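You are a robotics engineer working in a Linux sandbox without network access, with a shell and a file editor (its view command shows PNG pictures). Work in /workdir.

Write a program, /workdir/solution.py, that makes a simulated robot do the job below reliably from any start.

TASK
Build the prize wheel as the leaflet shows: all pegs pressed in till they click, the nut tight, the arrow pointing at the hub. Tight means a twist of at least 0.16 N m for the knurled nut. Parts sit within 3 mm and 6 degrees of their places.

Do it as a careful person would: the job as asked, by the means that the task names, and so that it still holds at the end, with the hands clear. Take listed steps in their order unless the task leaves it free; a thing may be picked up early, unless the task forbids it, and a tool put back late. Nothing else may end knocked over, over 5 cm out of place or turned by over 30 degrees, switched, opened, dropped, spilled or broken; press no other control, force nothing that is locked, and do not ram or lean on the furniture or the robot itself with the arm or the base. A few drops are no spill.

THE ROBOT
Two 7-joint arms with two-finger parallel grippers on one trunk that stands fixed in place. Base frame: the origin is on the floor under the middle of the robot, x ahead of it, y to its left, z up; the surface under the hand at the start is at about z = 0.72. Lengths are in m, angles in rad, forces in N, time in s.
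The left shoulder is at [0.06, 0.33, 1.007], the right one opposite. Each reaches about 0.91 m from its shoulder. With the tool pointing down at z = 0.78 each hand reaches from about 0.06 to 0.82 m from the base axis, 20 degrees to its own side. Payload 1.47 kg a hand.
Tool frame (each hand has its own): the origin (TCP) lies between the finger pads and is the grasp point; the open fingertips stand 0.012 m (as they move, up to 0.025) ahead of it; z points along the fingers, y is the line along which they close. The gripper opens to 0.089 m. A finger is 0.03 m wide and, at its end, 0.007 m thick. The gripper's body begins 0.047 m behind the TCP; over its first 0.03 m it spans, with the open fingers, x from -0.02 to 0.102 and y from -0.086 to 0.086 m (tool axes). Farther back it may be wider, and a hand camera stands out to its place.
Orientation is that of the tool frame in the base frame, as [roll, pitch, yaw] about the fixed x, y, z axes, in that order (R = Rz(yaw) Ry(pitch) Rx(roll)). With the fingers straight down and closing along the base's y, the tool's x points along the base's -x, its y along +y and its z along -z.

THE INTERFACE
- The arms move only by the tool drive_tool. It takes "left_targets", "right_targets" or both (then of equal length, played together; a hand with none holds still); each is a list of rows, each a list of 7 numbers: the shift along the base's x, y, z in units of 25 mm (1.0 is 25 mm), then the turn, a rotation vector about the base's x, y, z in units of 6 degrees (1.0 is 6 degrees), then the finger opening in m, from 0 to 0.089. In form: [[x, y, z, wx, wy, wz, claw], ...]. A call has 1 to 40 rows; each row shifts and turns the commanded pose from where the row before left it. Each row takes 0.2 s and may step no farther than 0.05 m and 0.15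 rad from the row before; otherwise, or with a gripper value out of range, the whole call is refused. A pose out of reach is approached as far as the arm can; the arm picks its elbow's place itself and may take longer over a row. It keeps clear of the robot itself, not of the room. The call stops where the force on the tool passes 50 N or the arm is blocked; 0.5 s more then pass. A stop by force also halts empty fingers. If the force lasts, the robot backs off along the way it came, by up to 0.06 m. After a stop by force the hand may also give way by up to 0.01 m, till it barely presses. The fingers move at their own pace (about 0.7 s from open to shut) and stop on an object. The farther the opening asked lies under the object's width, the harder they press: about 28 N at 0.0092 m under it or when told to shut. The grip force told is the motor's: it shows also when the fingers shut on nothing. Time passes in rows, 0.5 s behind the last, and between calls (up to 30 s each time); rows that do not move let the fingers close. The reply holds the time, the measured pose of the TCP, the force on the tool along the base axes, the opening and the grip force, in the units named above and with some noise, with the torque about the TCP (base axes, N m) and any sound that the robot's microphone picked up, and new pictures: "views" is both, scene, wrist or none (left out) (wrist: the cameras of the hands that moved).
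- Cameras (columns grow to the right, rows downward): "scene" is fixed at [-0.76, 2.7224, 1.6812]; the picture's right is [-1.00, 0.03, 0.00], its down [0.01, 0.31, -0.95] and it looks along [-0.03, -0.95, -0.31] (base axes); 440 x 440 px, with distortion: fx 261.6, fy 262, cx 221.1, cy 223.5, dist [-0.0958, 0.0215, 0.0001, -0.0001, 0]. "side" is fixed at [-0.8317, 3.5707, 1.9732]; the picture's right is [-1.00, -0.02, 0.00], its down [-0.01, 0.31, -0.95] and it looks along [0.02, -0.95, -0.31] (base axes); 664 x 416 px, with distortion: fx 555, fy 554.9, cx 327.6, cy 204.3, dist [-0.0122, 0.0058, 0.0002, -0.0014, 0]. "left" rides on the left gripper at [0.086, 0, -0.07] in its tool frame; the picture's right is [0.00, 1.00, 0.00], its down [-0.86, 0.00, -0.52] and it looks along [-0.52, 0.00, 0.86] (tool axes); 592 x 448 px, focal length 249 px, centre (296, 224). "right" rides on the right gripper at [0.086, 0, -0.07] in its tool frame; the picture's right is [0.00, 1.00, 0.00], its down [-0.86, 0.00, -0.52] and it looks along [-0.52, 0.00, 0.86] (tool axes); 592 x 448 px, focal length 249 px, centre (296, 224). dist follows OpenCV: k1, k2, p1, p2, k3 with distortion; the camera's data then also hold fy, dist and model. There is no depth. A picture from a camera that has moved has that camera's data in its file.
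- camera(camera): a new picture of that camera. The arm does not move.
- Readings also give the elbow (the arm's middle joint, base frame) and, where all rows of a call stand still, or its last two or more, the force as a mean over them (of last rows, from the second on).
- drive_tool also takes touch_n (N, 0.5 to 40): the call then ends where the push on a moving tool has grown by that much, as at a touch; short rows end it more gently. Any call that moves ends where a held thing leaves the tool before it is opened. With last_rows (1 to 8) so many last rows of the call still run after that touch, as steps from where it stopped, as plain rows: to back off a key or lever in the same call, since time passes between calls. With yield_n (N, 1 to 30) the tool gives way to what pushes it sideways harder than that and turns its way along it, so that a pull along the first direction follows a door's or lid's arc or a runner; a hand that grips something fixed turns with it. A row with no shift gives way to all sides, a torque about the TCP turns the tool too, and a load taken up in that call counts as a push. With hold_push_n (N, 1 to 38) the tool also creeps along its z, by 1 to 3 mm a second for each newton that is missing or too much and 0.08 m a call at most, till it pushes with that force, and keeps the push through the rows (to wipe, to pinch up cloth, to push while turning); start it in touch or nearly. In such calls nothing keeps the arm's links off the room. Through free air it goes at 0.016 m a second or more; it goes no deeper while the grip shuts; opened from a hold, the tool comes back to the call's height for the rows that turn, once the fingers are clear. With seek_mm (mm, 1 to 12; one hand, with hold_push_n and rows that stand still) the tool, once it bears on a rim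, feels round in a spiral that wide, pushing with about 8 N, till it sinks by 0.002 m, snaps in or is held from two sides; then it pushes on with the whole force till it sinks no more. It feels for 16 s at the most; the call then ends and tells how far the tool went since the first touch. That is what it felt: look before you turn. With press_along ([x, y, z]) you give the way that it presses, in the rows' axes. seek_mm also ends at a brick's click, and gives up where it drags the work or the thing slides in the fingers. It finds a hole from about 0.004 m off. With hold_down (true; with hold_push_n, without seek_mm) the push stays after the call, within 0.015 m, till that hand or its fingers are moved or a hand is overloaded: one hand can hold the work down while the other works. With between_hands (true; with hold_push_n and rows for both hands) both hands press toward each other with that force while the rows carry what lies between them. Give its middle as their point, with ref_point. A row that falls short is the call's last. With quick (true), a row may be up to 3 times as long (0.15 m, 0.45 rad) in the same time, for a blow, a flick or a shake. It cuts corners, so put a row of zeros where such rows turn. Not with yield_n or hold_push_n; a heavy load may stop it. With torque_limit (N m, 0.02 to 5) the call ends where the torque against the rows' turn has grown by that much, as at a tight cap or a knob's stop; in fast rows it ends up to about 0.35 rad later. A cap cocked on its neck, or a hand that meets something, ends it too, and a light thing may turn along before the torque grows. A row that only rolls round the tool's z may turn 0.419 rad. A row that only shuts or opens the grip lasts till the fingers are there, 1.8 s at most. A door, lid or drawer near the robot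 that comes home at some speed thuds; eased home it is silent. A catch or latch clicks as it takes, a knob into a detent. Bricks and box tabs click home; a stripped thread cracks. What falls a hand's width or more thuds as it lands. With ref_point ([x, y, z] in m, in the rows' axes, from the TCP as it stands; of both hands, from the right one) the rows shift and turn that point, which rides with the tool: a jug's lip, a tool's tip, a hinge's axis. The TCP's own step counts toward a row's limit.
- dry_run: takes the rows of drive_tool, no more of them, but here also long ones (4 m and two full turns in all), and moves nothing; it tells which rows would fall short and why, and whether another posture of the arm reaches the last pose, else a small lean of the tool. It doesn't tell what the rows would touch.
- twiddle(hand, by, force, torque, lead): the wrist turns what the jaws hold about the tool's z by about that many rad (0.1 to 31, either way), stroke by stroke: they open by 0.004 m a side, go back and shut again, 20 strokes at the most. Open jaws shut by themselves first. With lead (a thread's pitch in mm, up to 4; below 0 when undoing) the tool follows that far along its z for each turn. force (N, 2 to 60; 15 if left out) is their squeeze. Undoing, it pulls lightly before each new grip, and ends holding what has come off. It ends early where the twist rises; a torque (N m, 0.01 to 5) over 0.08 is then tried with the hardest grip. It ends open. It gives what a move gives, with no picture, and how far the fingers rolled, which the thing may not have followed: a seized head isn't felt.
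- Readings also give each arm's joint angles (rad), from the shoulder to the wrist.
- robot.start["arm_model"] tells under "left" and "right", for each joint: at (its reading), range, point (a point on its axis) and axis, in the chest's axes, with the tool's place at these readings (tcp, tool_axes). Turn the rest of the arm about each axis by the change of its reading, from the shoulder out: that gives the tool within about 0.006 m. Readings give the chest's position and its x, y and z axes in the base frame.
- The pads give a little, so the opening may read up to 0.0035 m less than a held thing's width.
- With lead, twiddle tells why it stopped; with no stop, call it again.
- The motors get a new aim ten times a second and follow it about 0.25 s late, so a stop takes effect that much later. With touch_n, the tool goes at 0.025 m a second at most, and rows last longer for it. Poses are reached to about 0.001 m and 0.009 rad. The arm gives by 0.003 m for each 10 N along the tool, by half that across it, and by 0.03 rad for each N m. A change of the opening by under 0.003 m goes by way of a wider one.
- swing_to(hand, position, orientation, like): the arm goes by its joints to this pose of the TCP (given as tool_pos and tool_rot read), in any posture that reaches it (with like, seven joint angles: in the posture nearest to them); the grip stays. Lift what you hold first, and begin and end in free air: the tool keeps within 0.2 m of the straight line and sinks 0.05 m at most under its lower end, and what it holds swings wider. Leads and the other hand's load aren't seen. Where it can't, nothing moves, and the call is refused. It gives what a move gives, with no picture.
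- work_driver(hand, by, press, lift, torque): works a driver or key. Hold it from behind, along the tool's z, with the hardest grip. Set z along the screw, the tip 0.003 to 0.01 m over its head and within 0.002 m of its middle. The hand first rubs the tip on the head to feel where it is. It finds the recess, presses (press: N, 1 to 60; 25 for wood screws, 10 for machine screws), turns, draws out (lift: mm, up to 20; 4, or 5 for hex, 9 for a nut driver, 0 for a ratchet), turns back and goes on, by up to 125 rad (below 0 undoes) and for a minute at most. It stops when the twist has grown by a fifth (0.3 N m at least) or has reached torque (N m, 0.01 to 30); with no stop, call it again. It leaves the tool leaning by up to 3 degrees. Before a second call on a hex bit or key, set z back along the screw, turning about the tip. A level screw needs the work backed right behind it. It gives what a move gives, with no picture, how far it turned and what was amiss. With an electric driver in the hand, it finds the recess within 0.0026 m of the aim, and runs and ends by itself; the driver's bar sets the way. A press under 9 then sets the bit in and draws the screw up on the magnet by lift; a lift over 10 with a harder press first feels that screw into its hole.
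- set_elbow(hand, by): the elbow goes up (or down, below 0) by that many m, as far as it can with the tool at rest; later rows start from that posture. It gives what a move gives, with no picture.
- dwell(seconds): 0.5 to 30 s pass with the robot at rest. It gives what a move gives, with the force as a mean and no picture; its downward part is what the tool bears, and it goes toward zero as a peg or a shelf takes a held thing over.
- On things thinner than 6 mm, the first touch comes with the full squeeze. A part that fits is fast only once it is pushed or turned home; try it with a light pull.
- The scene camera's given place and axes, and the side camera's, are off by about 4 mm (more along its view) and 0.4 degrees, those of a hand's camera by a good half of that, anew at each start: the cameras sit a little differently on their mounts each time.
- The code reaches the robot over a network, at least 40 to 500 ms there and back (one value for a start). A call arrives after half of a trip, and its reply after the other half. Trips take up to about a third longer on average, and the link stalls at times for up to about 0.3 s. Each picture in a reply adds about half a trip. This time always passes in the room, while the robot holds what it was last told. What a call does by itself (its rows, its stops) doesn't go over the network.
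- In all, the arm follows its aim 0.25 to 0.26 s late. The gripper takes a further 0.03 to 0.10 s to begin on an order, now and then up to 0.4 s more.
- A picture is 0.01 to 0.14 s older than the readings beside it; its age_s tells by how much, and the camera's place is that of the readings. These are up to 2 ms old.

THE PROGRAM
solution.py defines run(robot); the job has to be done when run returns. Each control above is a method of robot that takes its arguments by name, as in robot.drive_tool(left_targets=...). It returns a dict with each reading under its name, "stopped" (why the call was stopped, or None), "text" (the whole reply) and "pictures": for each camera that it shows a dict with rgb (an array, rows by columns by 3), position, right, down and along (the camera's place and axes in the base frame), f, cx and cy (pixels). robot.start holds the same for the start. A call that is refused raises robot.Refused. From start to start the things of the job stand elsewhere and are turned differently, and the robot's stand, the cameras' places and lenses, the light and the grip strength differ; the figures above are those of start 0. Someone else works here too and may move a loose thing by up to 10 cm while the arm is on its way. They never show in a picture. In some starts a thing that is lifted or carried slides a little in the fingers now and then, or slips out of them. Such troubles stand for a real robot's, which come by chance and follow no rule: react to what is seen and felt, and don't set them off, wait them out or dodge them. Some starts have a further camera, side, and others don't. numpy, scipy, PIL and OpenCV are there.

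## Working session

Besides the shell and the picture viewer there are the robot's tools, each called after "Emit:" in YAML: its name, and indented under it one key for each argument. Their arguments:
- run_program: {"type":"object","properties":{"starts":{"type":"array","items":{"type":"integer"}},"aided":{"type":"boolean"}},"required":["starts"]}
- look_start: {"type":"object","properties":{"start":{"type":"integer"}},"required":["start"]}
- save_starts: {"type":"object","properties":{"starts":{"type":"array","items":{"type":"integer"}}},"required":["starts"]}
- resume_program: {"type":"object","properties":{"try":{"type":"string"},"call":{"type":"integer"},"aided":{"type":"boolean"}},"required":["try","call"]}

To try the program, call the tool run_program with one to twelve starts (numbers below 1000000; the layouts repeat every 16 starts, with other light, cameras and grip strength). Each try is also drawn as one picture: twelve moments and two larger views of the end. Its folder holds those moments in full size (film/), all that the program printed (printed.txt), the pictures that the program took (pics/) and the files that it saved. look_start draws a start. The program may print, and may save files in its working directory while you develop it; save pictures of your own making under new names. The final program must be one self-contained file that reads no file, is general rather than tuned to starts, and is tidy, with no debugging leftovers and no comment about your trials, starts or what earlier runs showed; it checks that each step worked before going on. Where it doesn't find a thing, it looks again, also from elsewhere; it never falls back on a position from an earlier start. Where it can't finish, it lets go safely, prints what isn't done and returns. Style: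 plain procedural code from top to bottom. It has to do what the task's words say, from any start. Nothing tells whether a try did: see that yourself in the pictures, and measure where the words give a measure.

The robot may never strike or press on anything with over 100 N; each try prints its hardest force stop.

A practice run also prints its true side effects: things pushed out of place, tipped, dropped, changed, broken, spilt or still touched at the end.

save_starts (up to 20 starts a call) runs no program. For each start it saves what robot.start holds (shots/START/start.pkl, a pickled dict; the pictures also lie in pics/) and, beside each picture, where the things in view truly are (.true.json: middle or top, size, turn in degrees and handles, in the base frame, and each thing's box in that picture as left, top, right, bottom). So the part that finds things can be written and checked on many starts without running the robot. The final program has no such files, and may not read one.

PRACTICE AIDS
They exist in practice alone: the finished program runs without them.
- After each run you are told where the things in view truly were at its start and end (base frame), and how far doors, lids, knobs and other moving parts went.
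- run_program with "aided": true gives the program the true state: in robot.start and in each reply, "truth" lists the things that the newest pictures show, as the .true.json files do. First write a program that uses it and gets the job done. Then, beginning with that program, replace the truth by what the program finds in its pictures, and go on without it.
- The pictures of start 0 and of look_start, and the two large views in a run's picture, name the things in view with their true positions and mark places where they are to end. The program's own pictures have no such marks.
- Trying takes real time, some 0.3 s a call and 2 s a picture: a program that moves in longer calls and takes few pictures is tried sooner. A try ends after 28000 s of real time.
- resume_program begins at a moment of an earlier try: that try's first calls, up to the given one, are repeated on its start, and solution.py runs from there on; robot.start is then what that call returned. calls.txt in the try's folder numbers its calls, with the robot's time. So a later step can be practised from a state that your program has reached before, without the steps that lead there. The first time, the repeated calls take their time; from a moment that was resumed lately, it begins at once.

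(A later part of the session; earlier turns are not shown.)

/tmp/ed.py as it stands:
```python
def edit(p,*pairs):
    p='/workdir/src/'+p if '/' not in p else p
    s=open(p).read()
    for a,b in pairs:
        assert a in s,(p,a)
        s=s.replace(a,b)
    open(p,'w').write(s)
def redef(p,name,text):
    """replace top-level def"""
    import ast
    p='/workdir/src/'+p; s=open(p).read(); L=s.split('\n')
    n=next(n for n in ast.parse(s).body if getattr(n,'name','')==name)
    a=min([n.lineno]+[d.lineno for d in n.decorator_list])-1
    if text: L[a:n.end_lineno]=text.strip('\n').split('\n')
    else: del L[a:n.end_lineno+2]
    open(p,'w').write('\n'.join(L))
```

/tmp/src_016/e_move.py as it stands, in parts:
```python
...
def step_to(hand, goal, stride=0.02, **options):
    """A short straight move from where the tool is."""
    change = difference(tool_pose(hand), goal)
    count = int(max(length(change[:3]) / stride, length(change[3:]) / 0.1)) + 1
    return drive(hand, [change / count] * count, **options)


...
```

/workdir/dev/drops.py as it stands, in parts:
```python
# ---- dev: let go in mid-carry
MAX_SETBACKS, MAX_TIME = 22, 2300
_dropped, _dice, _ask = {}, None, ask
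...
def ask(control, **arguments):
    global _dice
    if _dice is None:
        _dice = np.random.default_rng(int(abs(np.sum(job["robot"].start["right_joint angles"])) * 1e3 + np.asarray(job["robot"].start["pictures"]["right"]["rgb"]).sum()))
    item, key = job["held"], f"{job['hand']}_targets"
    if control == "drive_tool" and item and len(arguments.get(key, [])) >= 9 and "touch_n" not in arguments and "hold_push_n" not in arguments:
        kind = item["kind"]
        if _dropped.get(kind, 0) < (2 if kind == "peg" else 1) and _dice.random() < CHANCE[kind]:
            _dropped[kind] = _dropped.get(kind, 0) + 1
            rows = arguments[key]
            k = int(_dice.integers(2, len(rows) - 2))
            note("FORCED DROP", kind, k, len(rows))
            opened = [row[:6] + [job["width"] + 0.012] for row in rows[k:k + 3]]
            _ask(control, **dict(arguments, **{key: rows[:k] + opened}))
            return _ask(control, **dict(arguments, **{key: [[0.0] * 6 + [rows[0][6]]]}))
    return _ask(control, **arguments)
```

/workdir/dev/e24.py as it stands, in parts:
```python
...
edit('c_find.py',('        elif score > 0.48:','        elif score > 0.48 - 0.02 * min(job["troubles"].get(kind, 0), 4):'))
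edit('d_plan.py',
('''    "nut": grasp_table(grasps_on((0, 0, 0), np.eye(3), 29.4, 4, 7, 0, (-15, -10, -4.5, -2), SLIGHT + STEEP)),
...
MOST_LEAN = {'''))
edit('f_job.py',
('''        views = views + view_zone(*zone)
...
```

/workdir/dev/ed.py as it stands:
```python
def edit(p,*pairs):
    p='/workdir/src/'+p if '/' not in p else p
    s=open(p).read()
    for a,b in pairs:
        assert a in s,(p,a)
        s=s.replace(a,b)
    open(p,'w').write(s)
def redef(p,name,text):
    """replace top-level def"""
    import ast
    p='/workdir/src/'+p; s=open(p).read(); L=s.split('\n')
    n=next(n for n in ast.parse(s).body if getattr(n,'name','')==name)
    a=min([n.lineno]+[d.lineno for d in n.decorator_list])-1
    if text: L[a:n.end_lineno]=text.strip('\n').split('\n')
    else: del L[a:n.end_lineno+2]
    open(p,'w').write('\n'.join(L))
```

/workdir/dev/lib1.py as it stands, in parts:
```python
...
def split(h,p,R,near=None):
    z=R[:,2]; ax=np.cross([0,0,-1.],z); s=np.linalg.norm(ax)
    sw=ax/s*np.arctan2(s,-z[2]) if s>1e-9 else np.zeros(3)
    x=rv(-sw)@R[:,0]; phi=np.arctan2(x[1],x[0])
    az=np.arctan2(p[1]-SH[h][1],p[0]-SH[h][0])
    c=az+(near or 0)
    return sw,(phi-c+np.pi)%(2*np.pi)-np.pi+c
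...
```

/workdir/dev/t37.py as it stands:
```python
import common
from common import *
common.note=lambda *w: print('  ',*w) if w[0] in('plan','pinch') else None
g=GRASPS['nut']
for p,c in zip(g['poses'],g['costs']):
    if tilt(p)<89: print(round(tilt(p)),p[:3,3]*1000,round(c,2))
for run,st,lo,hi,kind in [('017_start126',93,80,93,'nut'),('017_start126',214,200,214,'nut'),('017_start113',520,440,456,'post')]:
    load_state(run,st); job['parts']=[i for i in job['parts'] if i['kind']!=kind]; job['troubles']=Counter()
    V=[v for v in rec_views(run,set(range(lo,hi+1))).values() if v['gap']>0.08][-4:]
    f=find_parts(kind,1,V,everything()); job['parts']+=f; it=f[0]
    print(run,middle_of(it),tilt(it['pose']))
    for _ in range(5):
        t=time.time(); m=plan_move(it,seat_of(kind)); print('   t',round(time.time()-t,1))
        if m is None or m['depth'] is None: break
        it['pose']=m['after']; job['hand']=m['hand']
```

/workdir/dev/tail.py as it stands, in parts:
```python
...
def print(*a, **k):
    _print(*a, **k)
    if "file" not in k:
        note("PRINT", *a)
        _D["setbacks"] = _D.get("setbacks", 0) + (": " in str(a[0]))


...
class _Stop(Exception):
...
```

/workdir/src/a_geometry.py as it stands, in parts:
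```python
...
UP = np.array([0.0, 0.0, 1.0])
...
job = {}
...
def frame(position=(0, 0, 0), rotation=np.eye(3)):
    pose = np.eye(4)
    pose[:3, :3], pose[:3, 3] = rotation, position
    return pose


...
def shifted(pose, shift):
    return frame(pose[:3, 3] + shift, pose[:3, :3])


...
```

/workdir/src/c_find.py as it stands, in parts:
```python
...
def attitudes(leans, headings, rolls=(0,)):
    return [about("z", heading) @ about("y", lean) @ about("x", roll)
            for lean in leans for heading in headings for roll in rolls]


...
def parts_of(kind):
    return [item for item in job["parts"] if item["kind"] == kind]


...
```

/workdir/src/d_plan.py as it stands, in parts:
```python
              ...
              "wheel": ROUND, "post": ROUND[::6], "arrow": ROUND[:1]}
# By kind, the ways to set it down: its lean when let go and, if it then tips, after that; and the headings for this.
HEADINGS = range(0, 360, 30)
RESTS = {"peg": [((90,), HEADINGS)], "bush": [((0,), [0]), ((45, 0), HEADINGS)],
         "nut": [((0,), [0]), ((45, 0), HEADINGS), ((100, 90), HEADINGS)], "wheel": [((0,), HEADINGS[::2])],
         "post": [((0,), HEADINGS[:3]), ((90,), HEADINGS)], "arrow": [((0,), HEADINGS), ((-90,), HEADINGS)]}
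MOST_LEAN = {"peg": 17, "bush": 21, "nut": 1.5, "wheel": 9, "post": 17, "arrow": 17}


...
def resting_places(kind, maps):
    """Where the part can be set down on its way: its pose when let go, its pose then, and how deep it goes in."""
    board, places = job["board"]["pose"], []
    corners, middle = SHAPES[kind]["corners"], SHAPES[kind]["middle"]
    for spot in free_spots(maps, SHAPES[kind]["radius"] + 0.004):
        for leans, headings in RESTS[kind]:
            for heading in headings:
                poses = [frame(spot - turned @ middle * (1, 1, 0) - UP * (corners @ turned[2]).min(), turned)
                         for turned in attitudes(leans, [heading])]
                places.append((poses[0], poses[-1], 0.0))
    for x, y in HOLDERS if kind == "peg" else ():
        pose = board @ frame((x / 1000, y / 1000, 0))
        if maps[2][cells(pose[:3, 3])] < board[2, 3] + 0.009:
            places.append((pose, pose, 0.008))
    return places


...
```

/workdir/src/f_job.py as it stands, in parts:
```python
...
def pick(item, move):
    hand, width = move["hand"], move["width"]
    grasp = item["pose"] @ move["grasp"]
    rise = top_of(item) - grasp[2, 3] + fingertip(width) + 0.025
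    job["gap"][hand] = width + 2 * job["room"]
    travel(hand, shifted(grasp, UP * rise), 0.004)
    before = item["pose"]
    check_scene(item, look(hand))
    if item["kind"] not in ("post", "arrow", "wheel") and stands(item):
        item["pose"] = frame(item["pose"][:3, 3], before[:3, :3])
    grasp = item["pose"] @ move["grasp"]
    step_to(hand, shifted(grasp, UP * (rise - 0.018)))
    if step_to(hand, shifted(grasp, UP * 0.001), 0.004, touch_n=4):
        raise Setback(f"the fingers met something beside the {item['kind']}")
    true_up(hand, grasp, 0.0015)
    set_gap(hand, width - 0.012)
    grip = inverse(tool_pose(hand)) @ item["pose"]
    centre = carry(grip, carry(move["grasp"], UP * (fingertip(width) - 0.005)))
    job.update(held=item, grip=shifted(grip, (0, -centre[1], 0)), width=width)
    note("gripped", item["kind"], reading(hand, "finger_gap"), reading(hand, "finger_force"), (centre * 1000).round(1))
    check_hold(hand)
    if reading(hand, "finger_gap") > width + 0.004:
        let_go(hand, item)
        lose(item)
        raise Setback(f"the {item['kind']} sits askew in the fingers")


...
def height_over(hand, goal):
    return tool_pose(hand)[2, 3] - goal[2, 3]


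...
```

Emit:
run_program:
  starts: [1,6,11]
  aided: true

```text
start 1: the program ran to its end; ended at 481 s after 246 calls; force stops 0; side effects: none; picture: runs/019_start1/film.png
truly, at the start (base frame, m): brass bush middle [0.756, 0.228, 0.738], turned 21.0 degrees; numbered wheel middle [0.55, 0.275, 0.748], turned -90.0 degrees; pointer post middle [0.49, -0.24, 0.769], turned -90.0 degrees; arrow pointer middle [0.671, -0.226, 0.739], turned 124.0 degrees; wheel peg middle [0.442, -0.09, 0.75], turned -76.0 degrees; wheel peg middle [0.53, -0.115, 0.75], turned -90.0 degrees; wheel peg middle [0.603, -0.094, 0.75], turned 70.0 degrees; wheel peg middle [0.685, -0.106, 0.75], turned 39.0 degrees; wheel peg middle [0.479, -0.144, 0.75], turned -90.0 degrees; wheel peg middle [0.581, -0.197, 0.75], turned 75.0 degrees; wheel peg middle [0.606, -0.159, 0.75], turned 144.0 degrees; wheel peg middle [0.64, -0.17, 0.75], turned -90.0 degrees; knurled nut middle [0.534, -0.255, 0.739], turned -147.0 degrees; prize wheel base middle [0.588, 0.04, 0.771], turned -90.0 degrees; brown job board middle [0.61, 0.04, 0.732], turned -90.0 degrees
truly, at the end (base frame, m): brass bush middle [0.564, 0.042, 0.758], turned 56.0 degrees; numbered wheel middle [0.564, 0.042, 0.78], turned -91.0 degrees; pointer post middle [0.49, -0.24, 0.769], turned -90.0 degrees; arrow pointer middle [0.671, -0.226, 0.739], turned 124.0 degrees; wheel peg middle [0.442, -0.09, 0.75], turned -76.0 degrees; wheel peg middle [0.53, -0.115, 0.75], turned -90.0 degrees; wheel peg middle [0.603, -0.094, 0.75], turned 70.0 degrees; wheel peg middle [0.685, -0.106, 0.75], turned 39.0 degrees; wheel peg middle [0.479, -0.144, 0.75], turned -90.0 degrees; wheel peg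 middle [0.581, -0.197, 0.75], turned 75.0 degrees; wheel peg middle [0.606, -0.159, 0.75], turned 144.0 degrees; wheel peg middle [0.64, -0.17, 0.75], turned -90.0 degrees; knurled nut middle [0.564, 0.042, 0.805], turned 168.0 degrees; prize wheel base middle [0.586, 0.042, 0.771], turned -90.0 degrees; brown job board middle [0.61, 0.04, 0.732], turned -90.0 degrees; prize wheel leaflet middle [0.915, 0.099, 0.853], turned -91.0 degrees
Setback: look again
bush fitted
wheel fitted
Setback: the nut isn't where it was
Setback: the nut isn't where it was
nut fitted
debug stop

start 6: the program ran to its end; ended at 435 s after 255 calls; force stops 0; side effects: none; picture: runs/019_start6/film.png
truly, at the start (base frame, m): brass bush middle [0.676, 0.088, 0.738], turned 35.0 degrees; numbered wheel middle [0.55, 0.175, 0.748], turned -90.0 degrees; pointer post middle [0.49, -0.34, 0.769], turned -90.0 degrees; arrow pointer middle [0.611, -0.392, 0.739], turned -164.0 degrees; wheel peg middle [0.418, -0.229, 0.738], turned 114.0 degrees; wheel peg middle [0.555, -0.191, 0.75], turned -134.0 degrees; wheel peg middle [0.586, -0.185, 0.75], turned -5.0 degrees; wheel peg middle [0.669, -0.228, 0.75], turned 27.0 degrees; wheel peg middle [0.515, -0.285, 0.75], turned -123.0 degrees; wheel peg middle [0.542, -0.257, 0.75], turned 89.0 degrees; wheel peg middle [0.603, -0.29, 0.75], turned -2.0 degrees; wheel peg middle [0.658, -0.266, 0.75], turned 11.0 degrees; knurled nut middle [0.546, -0.337, 0.739], turned -48.0 degrees; prize wheel base middle [0.587, -0.06, 0.771], turned -90.0 degrees; brown job board middle [0.61, -0.06, 0.732], turned -90.0 degrees
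truly, at the end (base frame, m): numbered wheel middle [0.565, -0.06, 0.78], turned -90.0 degrees; pointer post middle [0.49, -0.34, 0.769], turned -90.0 degrees; arrow pointer middle [0.611, -0.392, 0.739], turned -164.0 degrees; wheel peg middle [0.418, -0.229, 0.738], turned 114.0 degrees; wheel peg middle [0.555, -0.191, 0.75], turned -134.0 degrees; wheel peg middle [0.586, -0.185, 0.75], turned -5.0 degrees; wheel peg middle [0.669, -0.228, 0.75], turned 26.0 degrees; wheel peg middle [0.515, -0.285, 0.75], turned -123.0 degrees; wheel peg middle [0.542, -0.257, 0.75], turned 89.0 degrees; wheel peg middle [0.603, -0.29, 0.75], turned -2.0 degrees; wheel peg middle [0.658, -0.266, 0.75], turned 11.0 degrees; knurled nut middle [0.565, -0.06, 0.805], turned 21.0 degrees; prize wheel base middle [0.588, -0.06, 0.771], turned -90.0 degrees; brown job board middle [0.61, -0.06, 0.732], turned -90.0 degrees; prize wheel leaflet middle [0.931, -0.055, 0.853], turned -86.0 degrees; blue job board middle [0.665, -0.205, 0.526], turned -90.0 degrees
truly, parts that move: brown mailer front wall turns from 90 (shut) to 0 (open) degrees: 0 at the start, 0 to 0 on the way, 0 at the end
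Setback: look again
bush fitted
wheel fitted
Setback: the nut isn't where it was
Setback: the nut isn't where it was
nut fitted
debug stop

start 11: the program ran to its end; ended at 478 s after 231 calls; force stops 0; side effects: none; picture: runs/019_start11/film.png
truly, at the start (base frame, m): brass bush middle [0.471, 0.062, 0.726], turned -145.0 degrees; numbered wheel middle [0.569, 0.339, 0.748], turned 93.0 degrees; pointer post middle [0.54, -0.19, 0.769], turned -90.0 degrees; arrow pointer middle [0.741, -0.079, 0.739], turned -26.0 degrees; wheel peg middle [0.525, -0.065, 0.75], turned -90.0 degrees; wheel peg middle [0.595, -0.05, 0.75], turned 127.0 degrees; wheel peg middle [0.635, -0.065, 0.75], turned -90.0 degrees; wheel peg middle [0.69, -0.065, 0.75], turned -90.0 degrees; wheel peg middle [0.542, -0.139, 0.75], turned 58.0 degrees; wheel peg middle [0.581, -0.148, 0.75], turned 89.0 degrees; wheel peg middle [0.67, -0.162, 0.75], turned 19.0 degrees; wheel peg middle [0.69, -0.12, 0.75], turned -90.0 degrees; knurled nut middle [0.62, -0.19, 0.739], turned -90.0 degrees; prize wheel base middle [0.638, 0.09, 0.771], turned -90.0 degrees; brown job board middle [0.66, 0.09, 0.732], turned -90.0 degrees
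truly, at the end (base frame, m): numbered wheel middle [0.614, 0.089, 0.78], turned -90.0 degrees; pointer post middle [0.54, -0.19, 0.769], turned -90.0 degrees; arrow pointer middle [0.741, -0.079, 0.739], turned -26.0 degrees; wheel peg middle [0.525, -0.065, 0.75], turned -90.0 degrees; wheel peg middle [0.595, -0.05, 0.75], turned 127.0 degrees; wheel peg middle [0.635, -0.065, 0.75], turned -90.0 degrees; wheel peg middle [0.69, -0.065, 0.75], turned -90.0 degrees; wheel peg middle [0.542, -0.139, 0.75], turned 58.0 degrees; wheel peg middle [0.581, -0.148, 0.75], turned 89.0 degrees; wheel peg middle [0.69, -0.12, 0.75], turned -90.0 degrees; knurled nut middle [0.614, 0.089, 0.805], turned -133.0 degrees; prize wheel base middle [0.637, 0.089, 0.771], turned -90.0 degrees; brown job board middle [0.66, 0.09, 0.732], turned -90.0 degrees; prize wheel leaflet middle [0.952, 0.081, 0.853], turned -86.0 degrees; blue job board middle [0.715, -0.055, 0.526], turned -90.0 degrees
truly, parts that move: brown mailer front wall turns from 90 (shut) to 0 (open) degrees: 0 at the start, 0 to 0 on the way, 0 at the end; brown mailer left front ear turns from 90 (shut) to 0 (open) degrees: -0 at the start, -0 to -0 on the way, -0 at the end; brown mailer left outer wall turns from 90 (shut) to 0 (open) degrees: -0 at the start, -0 to -0 on the way, -0 at the end
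Setback: look again
bush fitted
wheel fitted
Setback: the nut isn't where it was
nut fitted
debug stop
```

```bash
cd /workdir && for s in 1 6 11; do echo "== $s"; grep -E "FLIPPED|^plan nut|^pinch|hover nut|gripped nut|PRINT|truth:.*nut|in hand nut|^seed nut" runs/019_start$s/log.txt | sed -E 's/peg \[[^;]*;?//g' | cut -c1-150 | awk '/FLIPPED/{f=1} f' | head -42; done
```

```text
== 1
FLIPPED
PRINT Setback: look again
seed nut [0.618 0.16  0.739] 0.72 [0.6154 0.159  0.7389] 179
PRINT bush fitted
PRINT wheel fitted
plan nut left cost 14.04 to [0.545 0.23  0.748] 100 lean 61 pitch 120
hover nut 0.77 [ 0.14  0.37 -0.05]
gripped nut 0.0291 26.1 [ 0.3 -0.4 20.2]
      truth: HELD nut [0.546 0.231 0.76 ] T100 y177.0 err[-0.1  0.1 -0.1]
in hand nut 0.63 [ 0.05 -0.08  0.04  0.01 -0.22  0.13]
in hand nut 0.69 [ 0.16 -0.05 -0.23  0.02 -3.23  0.08]
plan nut left cost 6.17 to [0.615 0.17  0.744] 45 lean 0 pitch 90
      truth: nut [0.542 0.232 0.747] T90 y180.0 err[ 3.5 -2.1 -0.3]
hover nut 0.4 [-2.87  2.1   0.01]
PRINT Setback: the nut isn't where it was
seed nut [0.542 0.234 0.739] 0.55 [0.5423 0.2316 0.7468] 90
seed nut [0.396 0.042 0.727] 0.14 [0.3913 0.0439 0.727 ] 0
seed nut [ 0.644 -0.022  0.759] 0.27 [ 0.6453 -0.0155  0.7674] 110
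seed nut [0.396 0.052 0.727] 0.21 [0.3984 0.0495 0.7369] 95
seed nut [0.548 0.226 0.739] 0.55 [0.5423 0.2316 0.7468] 90
seed nut [0.396 0.072 0.727] 0.16 [0.3976 0.0622 0.7312] 91
seed nut [ 0.65  -0.012  0.759] 0.26 [ 0.6461 -0.0138  0.7666] 107
seed nut [0.396 0.062 0.727] 0.23 [0.3975 0.0521 0.7345] 97
seed nut [0.534 0.228 0.739] 0.55 [0.5423 0.2316 0.7468] 90
seed nut [0.396 0.032 0.727] 0.15 [0.3876 0.0279 0.7201] 29
seed nut [0.552 0.236 0.739] 0.55 [0.5423 0.2316 0.7468] 90
seed nut [0.396 0.082 0.727] 0.17 [0.3976 0.0734 0.732 ] 92
seed nut [ 0.644 -0.032  0.759] 0.16 [ 0.6483 -0.0244  0.759 ] 0
seed nut [0.397 0.402 0.727] 0.16 [0.3939 0.4114 0.7292] 91
seed nut [ 0.654 -0.002  0.759] 0.24 [ 0.6519 -0.0056  0.7658] 107
seed nut [0.397 0.362 0.727] 0.12 [0.3943 0.367  0.7293] 88
seed nut [0.397 0.39  0.727] 0.13 [0.3938 0.3846 0.728 ] 92
seed nut [0.396 0.092 0.727] 0.14 [0.3942 0.0794 0.7276] 103
seed nut [ 0.7   -0.034  0.759] 0.21 [ 0.6893 -0.0436  0.7553] 40
seed nut [0.397 0.378 0.727] 0.13 [0.3938 0.3892 0.7286] 91
seed nut [0.66  0.006 0.759] 0.24 [ 0.6529 -0.0023  0.7648] 102
seed nut [0.662 0.016 0.759] 0.18 [0.6616 0.0117 0.7674] 117
plan nut left cost 6.49 to [0.615 0.17  0.744] 45 lean 0 pitch 90
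hover nut 0.44 [-0.23  0.15 -0.  ]
gripped nut 0.0299 26.6 [-0.3  0.4 18.9]
      truth: HELD nut [0.614 0.171 0.761] T45 y-156.0 err[ 0.2 -0.6 -0.4]
in hand nut 0.76 [-0.39 -0.09 -0.19  0.   -0.11 -0.2 ]
== 6
FLIPPED
PRINT Setback: look again
seed nut [ 0.476 -0.192  0.739] 0.6 [ 0.475  -0.1901  0.7398] 176
seed nut [ 0.476 -0.182  0.739] 0.6 [ 0.475  -0.1901  0.7398] 176
seed nut [ 0.466 -0.19   0.739] 0.6 [ 0.475  -0.1901  0.7397] 177
seed nut [ 0.486 -0.188  0.739] 0.61 [ 0.475  -0.1901  0.7398] 177
seed nut [ 0.47  -0.2    0.739] 0.61 [ 0.475  -0.19    0.7397] 176
seed nut [0.608 0.116 0.749] 0.34 [0.6004 0.1246 0.7502] 34
seed nut [ 0.466 -0.18   0.739] 0.6 [ 0.475  -0.1901  0.7398] 176
seed nut [ 0.48  -0.202  0.739] 0.6 [ 0.475  -0.1901  0.7398] 176
seed nut [ 0.386 -0.138  0.727] 0.08 [ 0.3799 -0.1322  0.727 ] 0
seed nut [ 0.488 -0.178  0.739] 0.6 [ 0.475  -0.1901  0.7398] 176
seed nut [ 0.476 -0.172  0.739] 0.26 [ 0.475  -0.1847  0.7373] 53
seed nut [ 0.388 -0.114  0.727] 0.12 [ 0.3908 -0.1074  0.7336] 72
seed nut [ 0.39  -0.128  0.727] 0.08 [ 0.3881 -0.1159  0.7381] 94
seed nut [ 0.376 -0.14   0.727] 0.08 [ 0.3799 -0.1321  0.727 ] 0
seed nut [ 0.73  -0.006  0.739] 0.11 [0.7219 0.0021 0.7342] 34
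seed nut [ 0.388 -0.104  0.727] 0.1 [ 0.3902 -0.1091  0.7324] 73
seed nut [ 0.7   -0.158  0.759] 0.14 [ 0.7079 -0.1494  0.7587] 58
seed nut [ 0.37  -0.132  0.727] 0.08 [ 0.3799 -0.1321  0.727 ] 0
seed nut [ 0.38  -0.13   0.727] 0.08 [ 0.3799 -0.1321  0.727 ] 0
seed nut [ 0.372 -0.242  0.727] 0.05 [ 0.3629 -0.2375  0.727 ] 0
seed nut [ 0.704 -0.03   0.759] 0.1 [ 0.7021 -0.0288  0.7608] 31
seed nut [0.698 0.03  0.759] 0.14 [0.6886 0.0342 0.7622] 40
PRINT bush fitted
PRINT wheel fitted
pinch nut left 1.74 0.029 0.006 lean 4
hover nut 0.7 [ 0.45 -0.22 -0.03]
gripped nut 0.0295 28.3 [-0.6  0.2 20. ]
seed nut [0.478 0.096 0.739] 0.72 [0.4783 0.0927 0.7393] 180
plan nut left cost 13.37 to [0.475 0.13  0.748] 100 lean 60 pitch 120
hover nut 0.7 [ 0.71  0.03 -0.05]
gripped nut 0.0286 28.2 [ 1.   0.5 20.6]
      truth: HELD nut [0.475 0.131 0.761] T99 y-81.0 err[ 0.5 -0.1  0.3]
in hand nut 0.59 [ 0.02  0.08  0.16 -0.01 -0.26 -0.08]
in hand nut 0.68 [-1.28  0.04  1.73 -0.    0.34  0.03]
plan nut right cost 6.11 to [0.475 0.13  0.744] 45 lean 0 pitch 90
      truth: nut [0.478 0.129 0.747] T90 y-90.0 err[-2.7  1.2 -0.3]
hover nut 0.29 [ 1.56 -0.94 -0.01]
PRINT Setback: the nut isn't where it was
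seed nut [0.478 0.128 0.739] 0.63 [0.478  0.1295 0.7465] 89
plan nut right cost 6.31 to [0.475 0.13  0.744] 45 lean 1 pitch 90
== 11
FLIPPED
PRINT Setback: look again
seed nut [ 0.534 -0.04   0.739] 0.67 [ 0.5265 -0.0405  0.74  ] 180
PRINT bush fitted
PRINT wheel fitted
pinch nut right 1.28 0.029 0.006 lean 0
hover nut 0.64 [ 0.32  0.51 -0.04]
gripped nut 0.0292 27.3 [ 0.   0.2 19.8]
seed nut [ 0.626 -0.184  0.739] 0.68 [ 0.6251 -0.1806  0.7397] 178
plan nut right cost 14.67 to [ 0.565 -0.09   0.748] 100 lean 60 pitch 120
hover nut 0.69 [ 0.04 -0.1  -0.05]
gripped nut 0.0303 28.4 [-0.7 -0.  19.5]
      truth: HELD nut [ 0.564 -0.09   0.762] T100 y45.0 err[ 0.4 -0.5 -0.1]
in hand nut 0.62 [-0.2  -0.06 -0.07  0.   -0.1   0.01]
in hand nut 0.66 [-0.21 -0.05  0.72  0.03  6.59 -0.06]
plan nut right cost 6.25 to [0.535 0.28  0.744] 45 lean 0 pitch 90
      truth: nut [ 0.568 -0.092  0.747] T90 y28.0 err[-3.1  1.6 -0.3]
hover nut 0.61 [ 3.58 -1.58  0.03]
gripped nut 0.0289 27.9 [ 0.  -1.2 20.6]
      truth: HELD nut [0.537 0.28  0.757] T45 y-126.0 err[-0.3  0.7  0.5]
in hand nut 0.66 [ 0.25  0.18  0.19  0.   -0.05  0.12]
in hand nut 0.66 [-0.25  0.12  0.81  0.    0.46  0.05]
plan nut left cost 1.15 to seat 0 lean 0 pitch 0
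      truth: nut [0.527 0.28  0.739] T0 y-135.0 err[ 8.2 -0.4 -0. ]
hover nut 0.15 [ 1.18 -0.56 -0.  ]
PRINT Setback: the nut isn't where it was
seed nut [0.522 0.282 0.739] 0.78 [0.5272 0.2799 0.739 ] 0
plan nut left cost 0.92 to seat 0 lean 0 pitch 0
hover nut 0.63 [-0.1  -0.05 -0.  ]
gripped nut 0.0301 28.1 [ 0.2 -0.1 19.7]
      truth: HELD nut [0.614 0.09  0.832] T1 y-138.0 err[ 0.7 -1.1 -0.8]
in hand nut 0.57 [-0.37  0.09 -0.11  0.01  0.06  0.01]
in hand nut 0.6 [-0.62  0.02 -0.17 -0.09 -3.08  0.01]
PRINT nut fitted
PRINT debug stop
```

```bash
cd /workdir && grep -E "^base|^wheel [0-9]|=====|stroke|twiddle|slide|depth" runs/019_start1/log.txt | cut -c1-110 | tail -48
```

```text
base 0.56 1414 [0.6102 0.0395 0.732 ] -0.2
base 0.67 762 [0.61  0.039 0.732] -0.0
===== bush call 71 cpu 26
base 0.6 227 [0.6106 0.0399 0.732 ] 0.0
plunge depth 6.4 [ 0.1 -0.7]
slide 18.6
slide 0.2
base 0.63 257 [0.6099 0.0398 0.732 ] -0.1
===== wheel call 92 cpu 27
base 0.63 119 [0.6104 0.0398 0.732 ] -0.4
plunge depth 5.7 [1.  0.2]
slide 34.0
slide 33.9
slide 34.0
slide 17.0
slide -0.1
wheel 0.7 543 [0.5652 0.0399 0.764 ] -90.4
base 0.59 190 [0.6102 0.0399 0.732 ] -0.1
===== nut call 129 cpu 28
===== nut call 143 cpu 30
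wheel 0.7 1444 [0.5654 0.0393 0.764 ] -90.5
base 0.6 567 [0.6104 0.0392 0.732 ] -0.1
===== nut call 153 cpu 40
===== nut call 167 cpu 42
wheel 0.74 1506 [0.5647 0.0398 0.764 ] -90.5
base 0.62 649 [0.6097 0.0397 0.732 ] -0.2
===== nut call 177 cpu 44
wheel 0.63 491 [0.5652 0.04   0.764 ] -90.5
base 0.6 256 [0.6102 0.0399 0.732 ] -0.1
plunge depth 6.0 [ 1.1 -0.6]
stroke None
stroke None
stroke None
stroke None
stroke None
stroke None
stroke None
stroke None
stroke stopped in row 6 (left hand): the torque grew by the amount asked; the commanded pose is now the measur
  #243 477.0 twidd l 0 {'by': 6, 'lead': 1.25, 'torque': 0.25} [0.5649 0.0416 0.8261] [179.8   0.1   4.2] F [-
twiddle the twist at the wrist rose to the torque asked for
wheel 0.72 470 [0.5645 0.0419 0.764 ] -90.7
base 0.58 103 [0.6095 0.0416 0.732 ] -0.4
```

View /workdir/runs/016_start99/film.png

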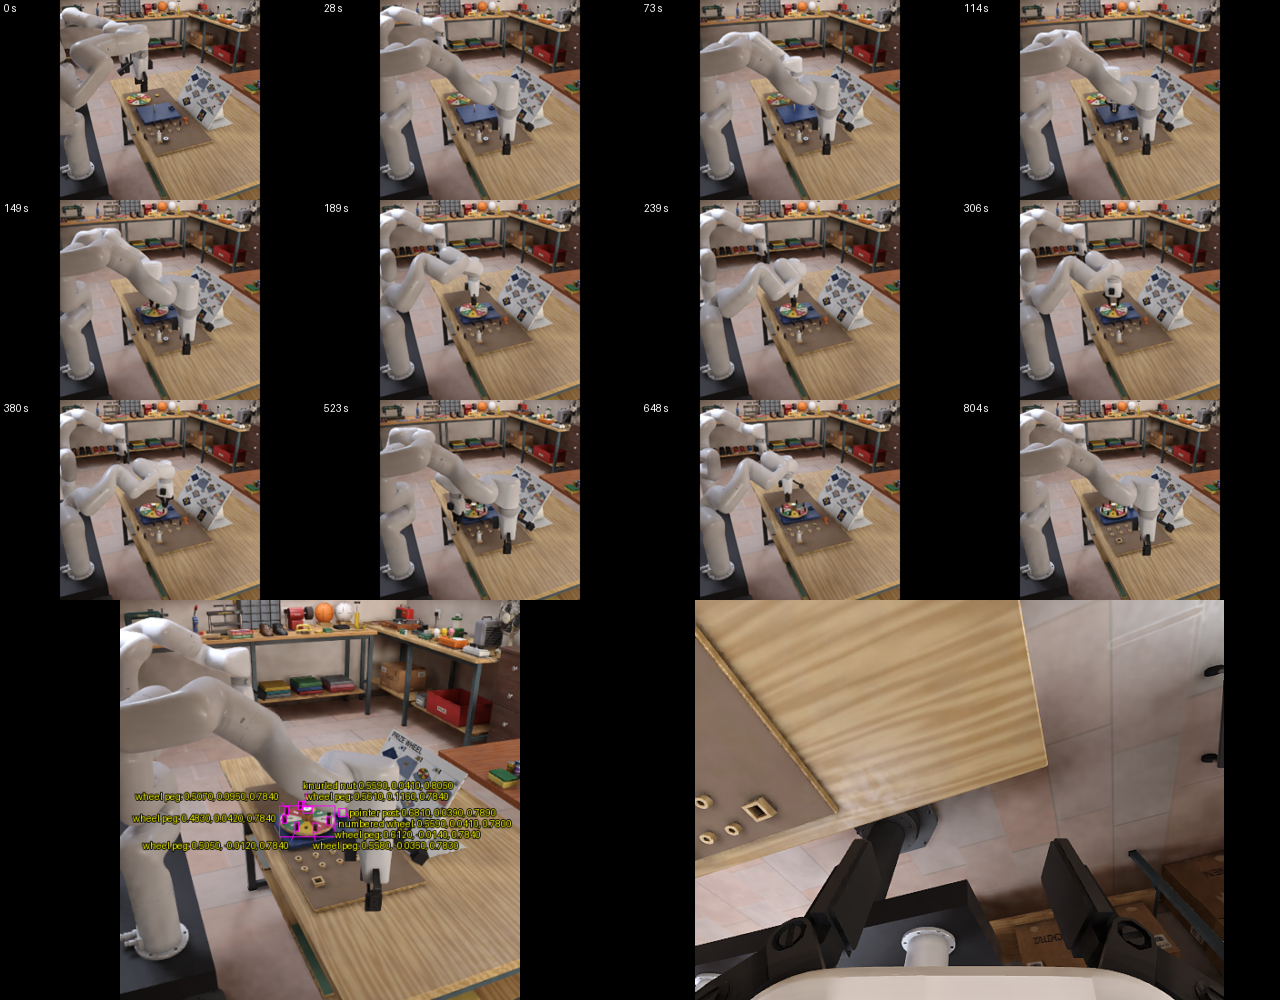

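```bash
cd /workdir && cat > dev/drift.py <<'EOF'
import glob,re,numpy as np,sys
for f in sorted(sum([glob.glob(f'/workdir/runs/{p}_*/log.txt') for p in sys.argv[1:]],[])):
    kind=None; first=last=None; out=[]
    for l in open(f):
        m=re.match(r'===== (\w+) call (\d+)',l)
        if m: kind=m[1]+m[2]
        m=re.match(r'wheel ([\d.]+) (\d+) \[([^\]]*)\]',l)
        if m and float(m[1])>0.4 and int(m[2])>170:
            p=np.array(m[3].split(),float)[:2]*1000
            if first is None: first=last=p
            if np.linalg.norm(p-last)>1.8: out.append(f'{kind}:{(p-last).round(1)}')
            last=p
    if first is not None: print(f.split('/')[3],(last-first).round(1),*out)
EOF
python dev/drift.py 014 015 017 019
```

```text
014_start0 [-1.1  0.3]
014_start10 [-0.9 -1.2]
014_start12 [-0.1  0.5]
014_start13 [-0.4 -1.4]
014_start2 [0. 0.]
014_start7 [-1.6 -0.1]
014_start8 [-4.3  5.5] peg332:[-0.6  2.1] peg432:[-1.   1.5]
015_start14 [-0.6  0.1]
015_start15 [-0.3 -0.5]
015_start16 [-0.4 -0.1]
015_start17 [-1.1 -0.4]
015_start19 [-0.7 -0.8]
015_start20 [-0.2 -0.1]
015_start22 [0.  0.2]
015_start23 [ 0.2 -1. ]
015_start25 [0.  0.4]
015_start27 [-0.1  0.3]
015_start5 [-0.3  0. ]
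015_start8 [ 0.  -0.6]
017_start112 [-2.3 -0.2]
017_start113 [-0.9 -1.4]
017_start114 [-0.1  0.8]
017_start115 [-0.3 -0.3]
017_start117 [-0.2 -0.7]
017_start118 [-0.5 -0.2]
017_start121 [-0.8  1.2]
017_start123 [-0.8 -0.5]
017_start124 [ 0.3 -0.6]
017_start126 [-2.   0.7]
017_start99 [0.1 0. ]
019_start1 [-0.7  2. ] nut177:[-0.7  1.9]
019_start11 [-0.2  0.1]
019_start6 [ 0.4 -0.1]
```

```bash
cd /workdir && cat > dev/e25.py <<'EOF'
from ed import *
edit('d_plan.py',('''                poses = [frame(spot - turned @ middle * (1, 1, 0) - UP * (corners @ turned[2]).min(), turned)
                         for turned in attitudes(leans, [heading])]
                places.append((poses[0], poses[-1], 0.0))
''','''                before, after = attitudes((leans[0], leans[-1]), [heading])
                foot = corners[(corners @ before[2]).argmin()]
                pivot = spot + before @ (foot - middle) * (1, 1, 0)
                places.append([frame(pivot - turned @ foot * (1, 1, 0) - UP * (corners @ turned[2]).min(), turned)
                               for turned in (before, after)] + [0.0])
'''),
('''        for leans, headings in RESTS[kind]:
            for heading in headings:
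                before, after = attitudes((leans[0], leans[-1]), [heading])
''','''        for lean, later_lean, headings in RESTS[kind]:
            for heading in headings:
                before, after = attitudes((lean, later_lean), [heading])
'''),
('''# By kind, the ways to set it down: its lean when let go and, if it then tips, after that; and the headings for this.
HEADINGS = range(0, 360, 30)
RESTS = {"peg": [((90,), HEADINGS)], "bush": [((0,), [0]), ((45, 0), HEADINGS)],
         "nut": [((0,), [0]), ((45, 0), HEADINGS), ((100, 90), HEADINGS)], "wheel": [((0,), HEADINGS[::2])],
         "post": [((0,), HEADINGS[:3]), ((90,), HEADINGS)], "arrow": [((0,), HEADINGS), ((-90,), HEADINGS)]}
''','''HEADINGS = range(0, 360, 30)
# By kind, the ways to set it down: its lean when let go, its lean once at rest, and the headings to choose from.
RESTS = {"peg": [(90, 90, HEADINGS)], "bush": [(0, 0, [0]), (45, 0, HEADINGS)],
         "nut": [(0, 0, [0]), (45, 0, HEADINGS), (100, 90, HEADINGS)], "wheel": [(0, 0, HEADINGS[::2])],
         "post": [(0, 0, HEADINGS[:3]), (90, 90, HEADINGS)], "arrow": [(0, 0, HEADINGS), (-90, -90, HEADINGS)]}
'''))
EOF
dev/py e25.py; awk '/===== arrow/{f=1} f' runs/017_start112/log.txt | grep -vE "^seed|^rival" | sed -E 's/peg \[[^;]*;?//g' | cut -c1-200 | head -64
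```

```text
===== arrow call 493 cpu 63
plan arrow right cost 6.43 to seat 0 lean 2 pitch 16
  #494 713.3 drive l 9 {'quick': True} [0.4872 0.561  0.9512] [179.9  -0.2  20.2] F [-0.6, 0.1, -0.7] g 0.0885 0.0 
  #495 716.3 drive r 7 {'quick': True} [ 0.6933 -0.3213  0.7909] [179.7  -1.8 -27.1] F [-0.4, 0.8, -0.6] g 0.0333 0.0 
  #496 camera r pic 55
hover arrow 0.83 [-1.98  1.06  0.07]
  #497 717.6 drive r 1  [ 0.6955 -0.3171  0.7758] [179.9  -0.9 -27.7] F [1.0, 0.4, 0.4] g 0.0333 0.1 
  #498 719.7 drive r 6 {'touch_n': 4} [ 0.6951 -0.3171  0.7564] [179.5  -1.  -27.1] F [0.2, 0.5, 1.1] g 0.0333 0.1 {'stopped': "stopped in row 6 (right hand): the force on the tool changed by as much 
PRINT Setback: the fingers met something beside the arrow
  #499 723.2 drive r 9 {'quick': True} [ 0.6079 -0.3265  0.9409] [ 180.     4.9 -123.2] F [0.2, 1.0, 0.2] g 0.0883 0.0 
  #500 camera r pic 56
  #501 726.2 drive r 8 {'quick': True} [ 0.6687 -0.2722  0.9351] [179.7 -19.8 -38.3] F [-0.2, 0.0, -0.6] g 0.0883 0.0 
  #502 camera r pic 57
  #503 729.0 drive r 8 {'quick': True} [ 0.6647 -0.242   0.9375] [-179.7  -19.9   51.9] F [-0.1, 0.3, -0.1] g 0.0883 0.0 
  #504 camera r pic 58
  #505 731.8 drive r 8 {'quick': True} [ 0.5917 -0.2057  0.9394] [179.8   4.9 136.9] F [-0.3, 0.1, -0.8] g 0.0883 0.0 
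  #506 camera r pic 59
wheel 0.63 218 [0.5636 0.0906 0.764 ] -81.1
base 0.48 129 [0.6086 0.0909 0.732 ] 0.4
stock [] [('arrow', [0.6724, -0.3071, 0.7356], 14)]
===== arrow call 506 cpu 66
plan arrow right cost 6.35 to seat 0 lean 2 pitch 16
  #507 737.3 drive r 11 {'quick': True} [ 0.6949 -0.3186  0.7928] [179.1  -2.2 -27.5] F [-1.5, -0.3, -1.1] g 0.0343 0.2 
  #508 camera r pic 60
      truth: post [0.686 0.089 0.789] T0 y-90.0 err[-0.3  2.4  0. ]
hover arrow 0.82 [-0.51  0.49  0.03]
  #509 738.9 drive r 1  [ 0.6953 -0.3201  0.775 ] [179.2  -1.1 -27.4] F [-0.1, -0.4, -0.2] g 0.0343 0.1 
  #510 740.9 drive r 5 {'touch_n': 4} [ 0.6954 -0.3168  0.7569] [179.3  -1.1 -26.9] F [-0.2, -1.3, 1.0] g 0.0343 0.1 {'stopped': "stopped in row 5 (right hand): the force on the tool changed by as muc
PRINT Setback: the fingers met something beside the arrow
  #511 743.7 drive r 9 {'quick': True} [ 0.6062 -0.3265  0.9391] [ 179.7    4.8 -123.5] F [0.3, -0.1, 0.9] g 0.089 0.1 
  #512 camera r pic 61
      truth: post [0.686 0.089 0.789] T0 y-90.0 err[-0.3  2.4  0. ]
  #513 746.4 drive r 8 {'quick': True} [ 0.6691 -0.2733  0.9361] [179.9 -19.8 -38.1] F [-0.3, 0.8, 0.9] g 0.089 0.1 
  #514 camera r pic 62
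      truth: post [0.686 0.089 0.789] T0 y-90.0 err[-0.3  2.4  0. ]
  #515 749.3 drive r 8 {'quick': True} [ 0.6631 -0.242   0.9378] [-179.9  -20.    51.9] F [0.0, 0.0, -1.6] g 0.089 0.1 
  #516 camera r pic 63
      truth: post [0.686 0.089 0.789] T0 y-90.0 err[-0.3  2.4  0. ]
  #517 752.1 drive r 8 {'quick': True} [ 0.5942 -0.2061  0.9392] [-179.9    4.8  136.7] F [0.1, -0.7, -0.5] g 0.089 0.1 
  #518 camera r pic 64
      truth: post [0.686 0.089 0.789] T0 y-90.0 err[-0.3  2.4  0. ]
wheel 0.61 216 [0.5636 0.0906 0.764 ] -81.2
base 0.44 127 [0.6086 0.0912 0.732 ] 0.7
stock [] [('arrow', [0.6723, -0.3068, 0.7364], 14)]
===== arrow call 518 cpu 69
plan arrow right cost 6.3 to seat 0 lean 3 pitch 16
  #519 757.5 drive r 11 {'quick': True} [ 0.6941 -0.318   0.7924] [178.2  -1.9 -27.5] F [-0.2, -0.2, -0.8] g 0.0335 0.0 
  #520 camera r pic 65
      truth: post [0.686 0.089 0.789] T0 y-90.0 err[-0.2  3.1  0. ]
hover arrow 0.81 [ 0.56 -0.54 -0.04]
  #521 759.0 drive r 1  [ 0.6959 -0.3186  0.7755] [178.2  -2.  -27.4] F [0.6, 0.0, 0.8] g 0.034 0.0 
  #522 760.7 drive r 5 {'touch_n': 4} [ 0.6982 -0.3182  0.7598] [178.6  -1.8 -26.9] F [0.1, 0.8, 0.2] g 0.0336 0.0 
  #523 761.6 drive r 1  [ 0.6945 -0.3193  0.7567] [179.   -1.5 -27.4] F [0.2, -0.2, -0.1] g 0.0336 0.0 
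  #524 762.8 drive r 1  [ 0.6943 -0.3197  0.7567] [178.9  -1.6 -27.2] F [0.3, -0.2, -0.4] g 0.022 28.0 
gripped arrow 0.022 28.0 [ 0.8 -1.6 19.8]
FORCED DROP arrow 6 18
  #525 765.7 drive r 9  [ 0.6901 -0.2054  0.8735] [-179.3   -5.1  -19.6] F [0.8, 0.4, -0.3] g 0.0334 0.1 {'heard': 'thud'}
  #526 767.0 drive r 1  [ 0.69   -0.2058  0.8732] [-179.3   -5.1  -19.7] F [1.0, 0.9, -0.7] g 0.0091 0.1 
PRINT Setback: the fingers are empty
  #527 769.6 drive r 8 {'quick': True} [ 0.6132 -0.2687  0.9386] [ 179.7    5.2 -117.2] F [0.5, 0.4, -0.3] g 0.0888 0.0 
  #528 camera r pic 66
      truth: post [0.686 0.089 0.789] T0 y-90.0 err[-0.2  3.1  0. ]
  #529 773.2 drive r 8 {'quick': True} [ 0.6694 -0.2092  0.9351] [-179.7  -20.1  -32.5] F [-0.4, 0.0, -0.7] g 0.0883 0.1 
  #530 camera r pic 67
```

```bash
cd /workdir && cat > dev/e26.py <<'EOF'
from ed import *
edit('f_job.py',('''    if step_to(hand, shifted(grasp, UP * 0.001), 0.004, touch_n=4):''','''    if step_to(hand, shifted(grasp, UP * 0.001), 0.004, touch_n=4) and height_over(hand, grasp) > 0.002:'''))
edit('/workdir/dev/drops.py',('MAX_SETBACKS, MAX_TIME = 22, 2300','MAX_SETBACKS, MAX_TIME = 16, 1900'),
('''    if control == "drive_tool" and item and''','''    if control == "drive_tool" and item and not job["unsure"] and'''))
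s=open('/workdir/dev/drops.py').read()+'''

_choose, _unseen = choose, []


def choose(kind):
    if not [item for item in parts_of(kind) if not item["fitted"]]:
        _unseen.append(kind)
        if len(_unseen) > 1:
            raise _Stop()
    return _choose(kind)
'''
open('/workdir/dev/drops.py','w').write(s)
EOF
dev/py e26.py; dev/py t37.py | tail -14; python dev/build.py debug dev/drops.py
```

```text
017_start126 [ 0.5519 -0.2195  0.7396] 177.80846661458017
   plan nut right cost 13.71 to [0.475 0.23  0.748] 100 lean 59 pitch 120
   t 2.1
   plan nut right cost 6.19 to [0.475 0.23  0.744] 45 lean 0 pitch 90
   t 2.1
   plan nut right cost 0.65 to seat 0 lean 0 pitch 0
   t 0.1
017_start113 [0.4768 0.1908 0.769 ] 179.70455505975252
   plan post right cost 12.75 to [ 0.695 -0.147  0.741] 90 lean 45 pitch 135
   t 1.0
   plan post left cost 6.66 to [0.545 0.19  0.732] 0 lean 45 pitch 45
   t 1.0
   plan post left cost 0.14 to seat 0 lean 0 pitch 0
   t 0.1
2123 lines
```

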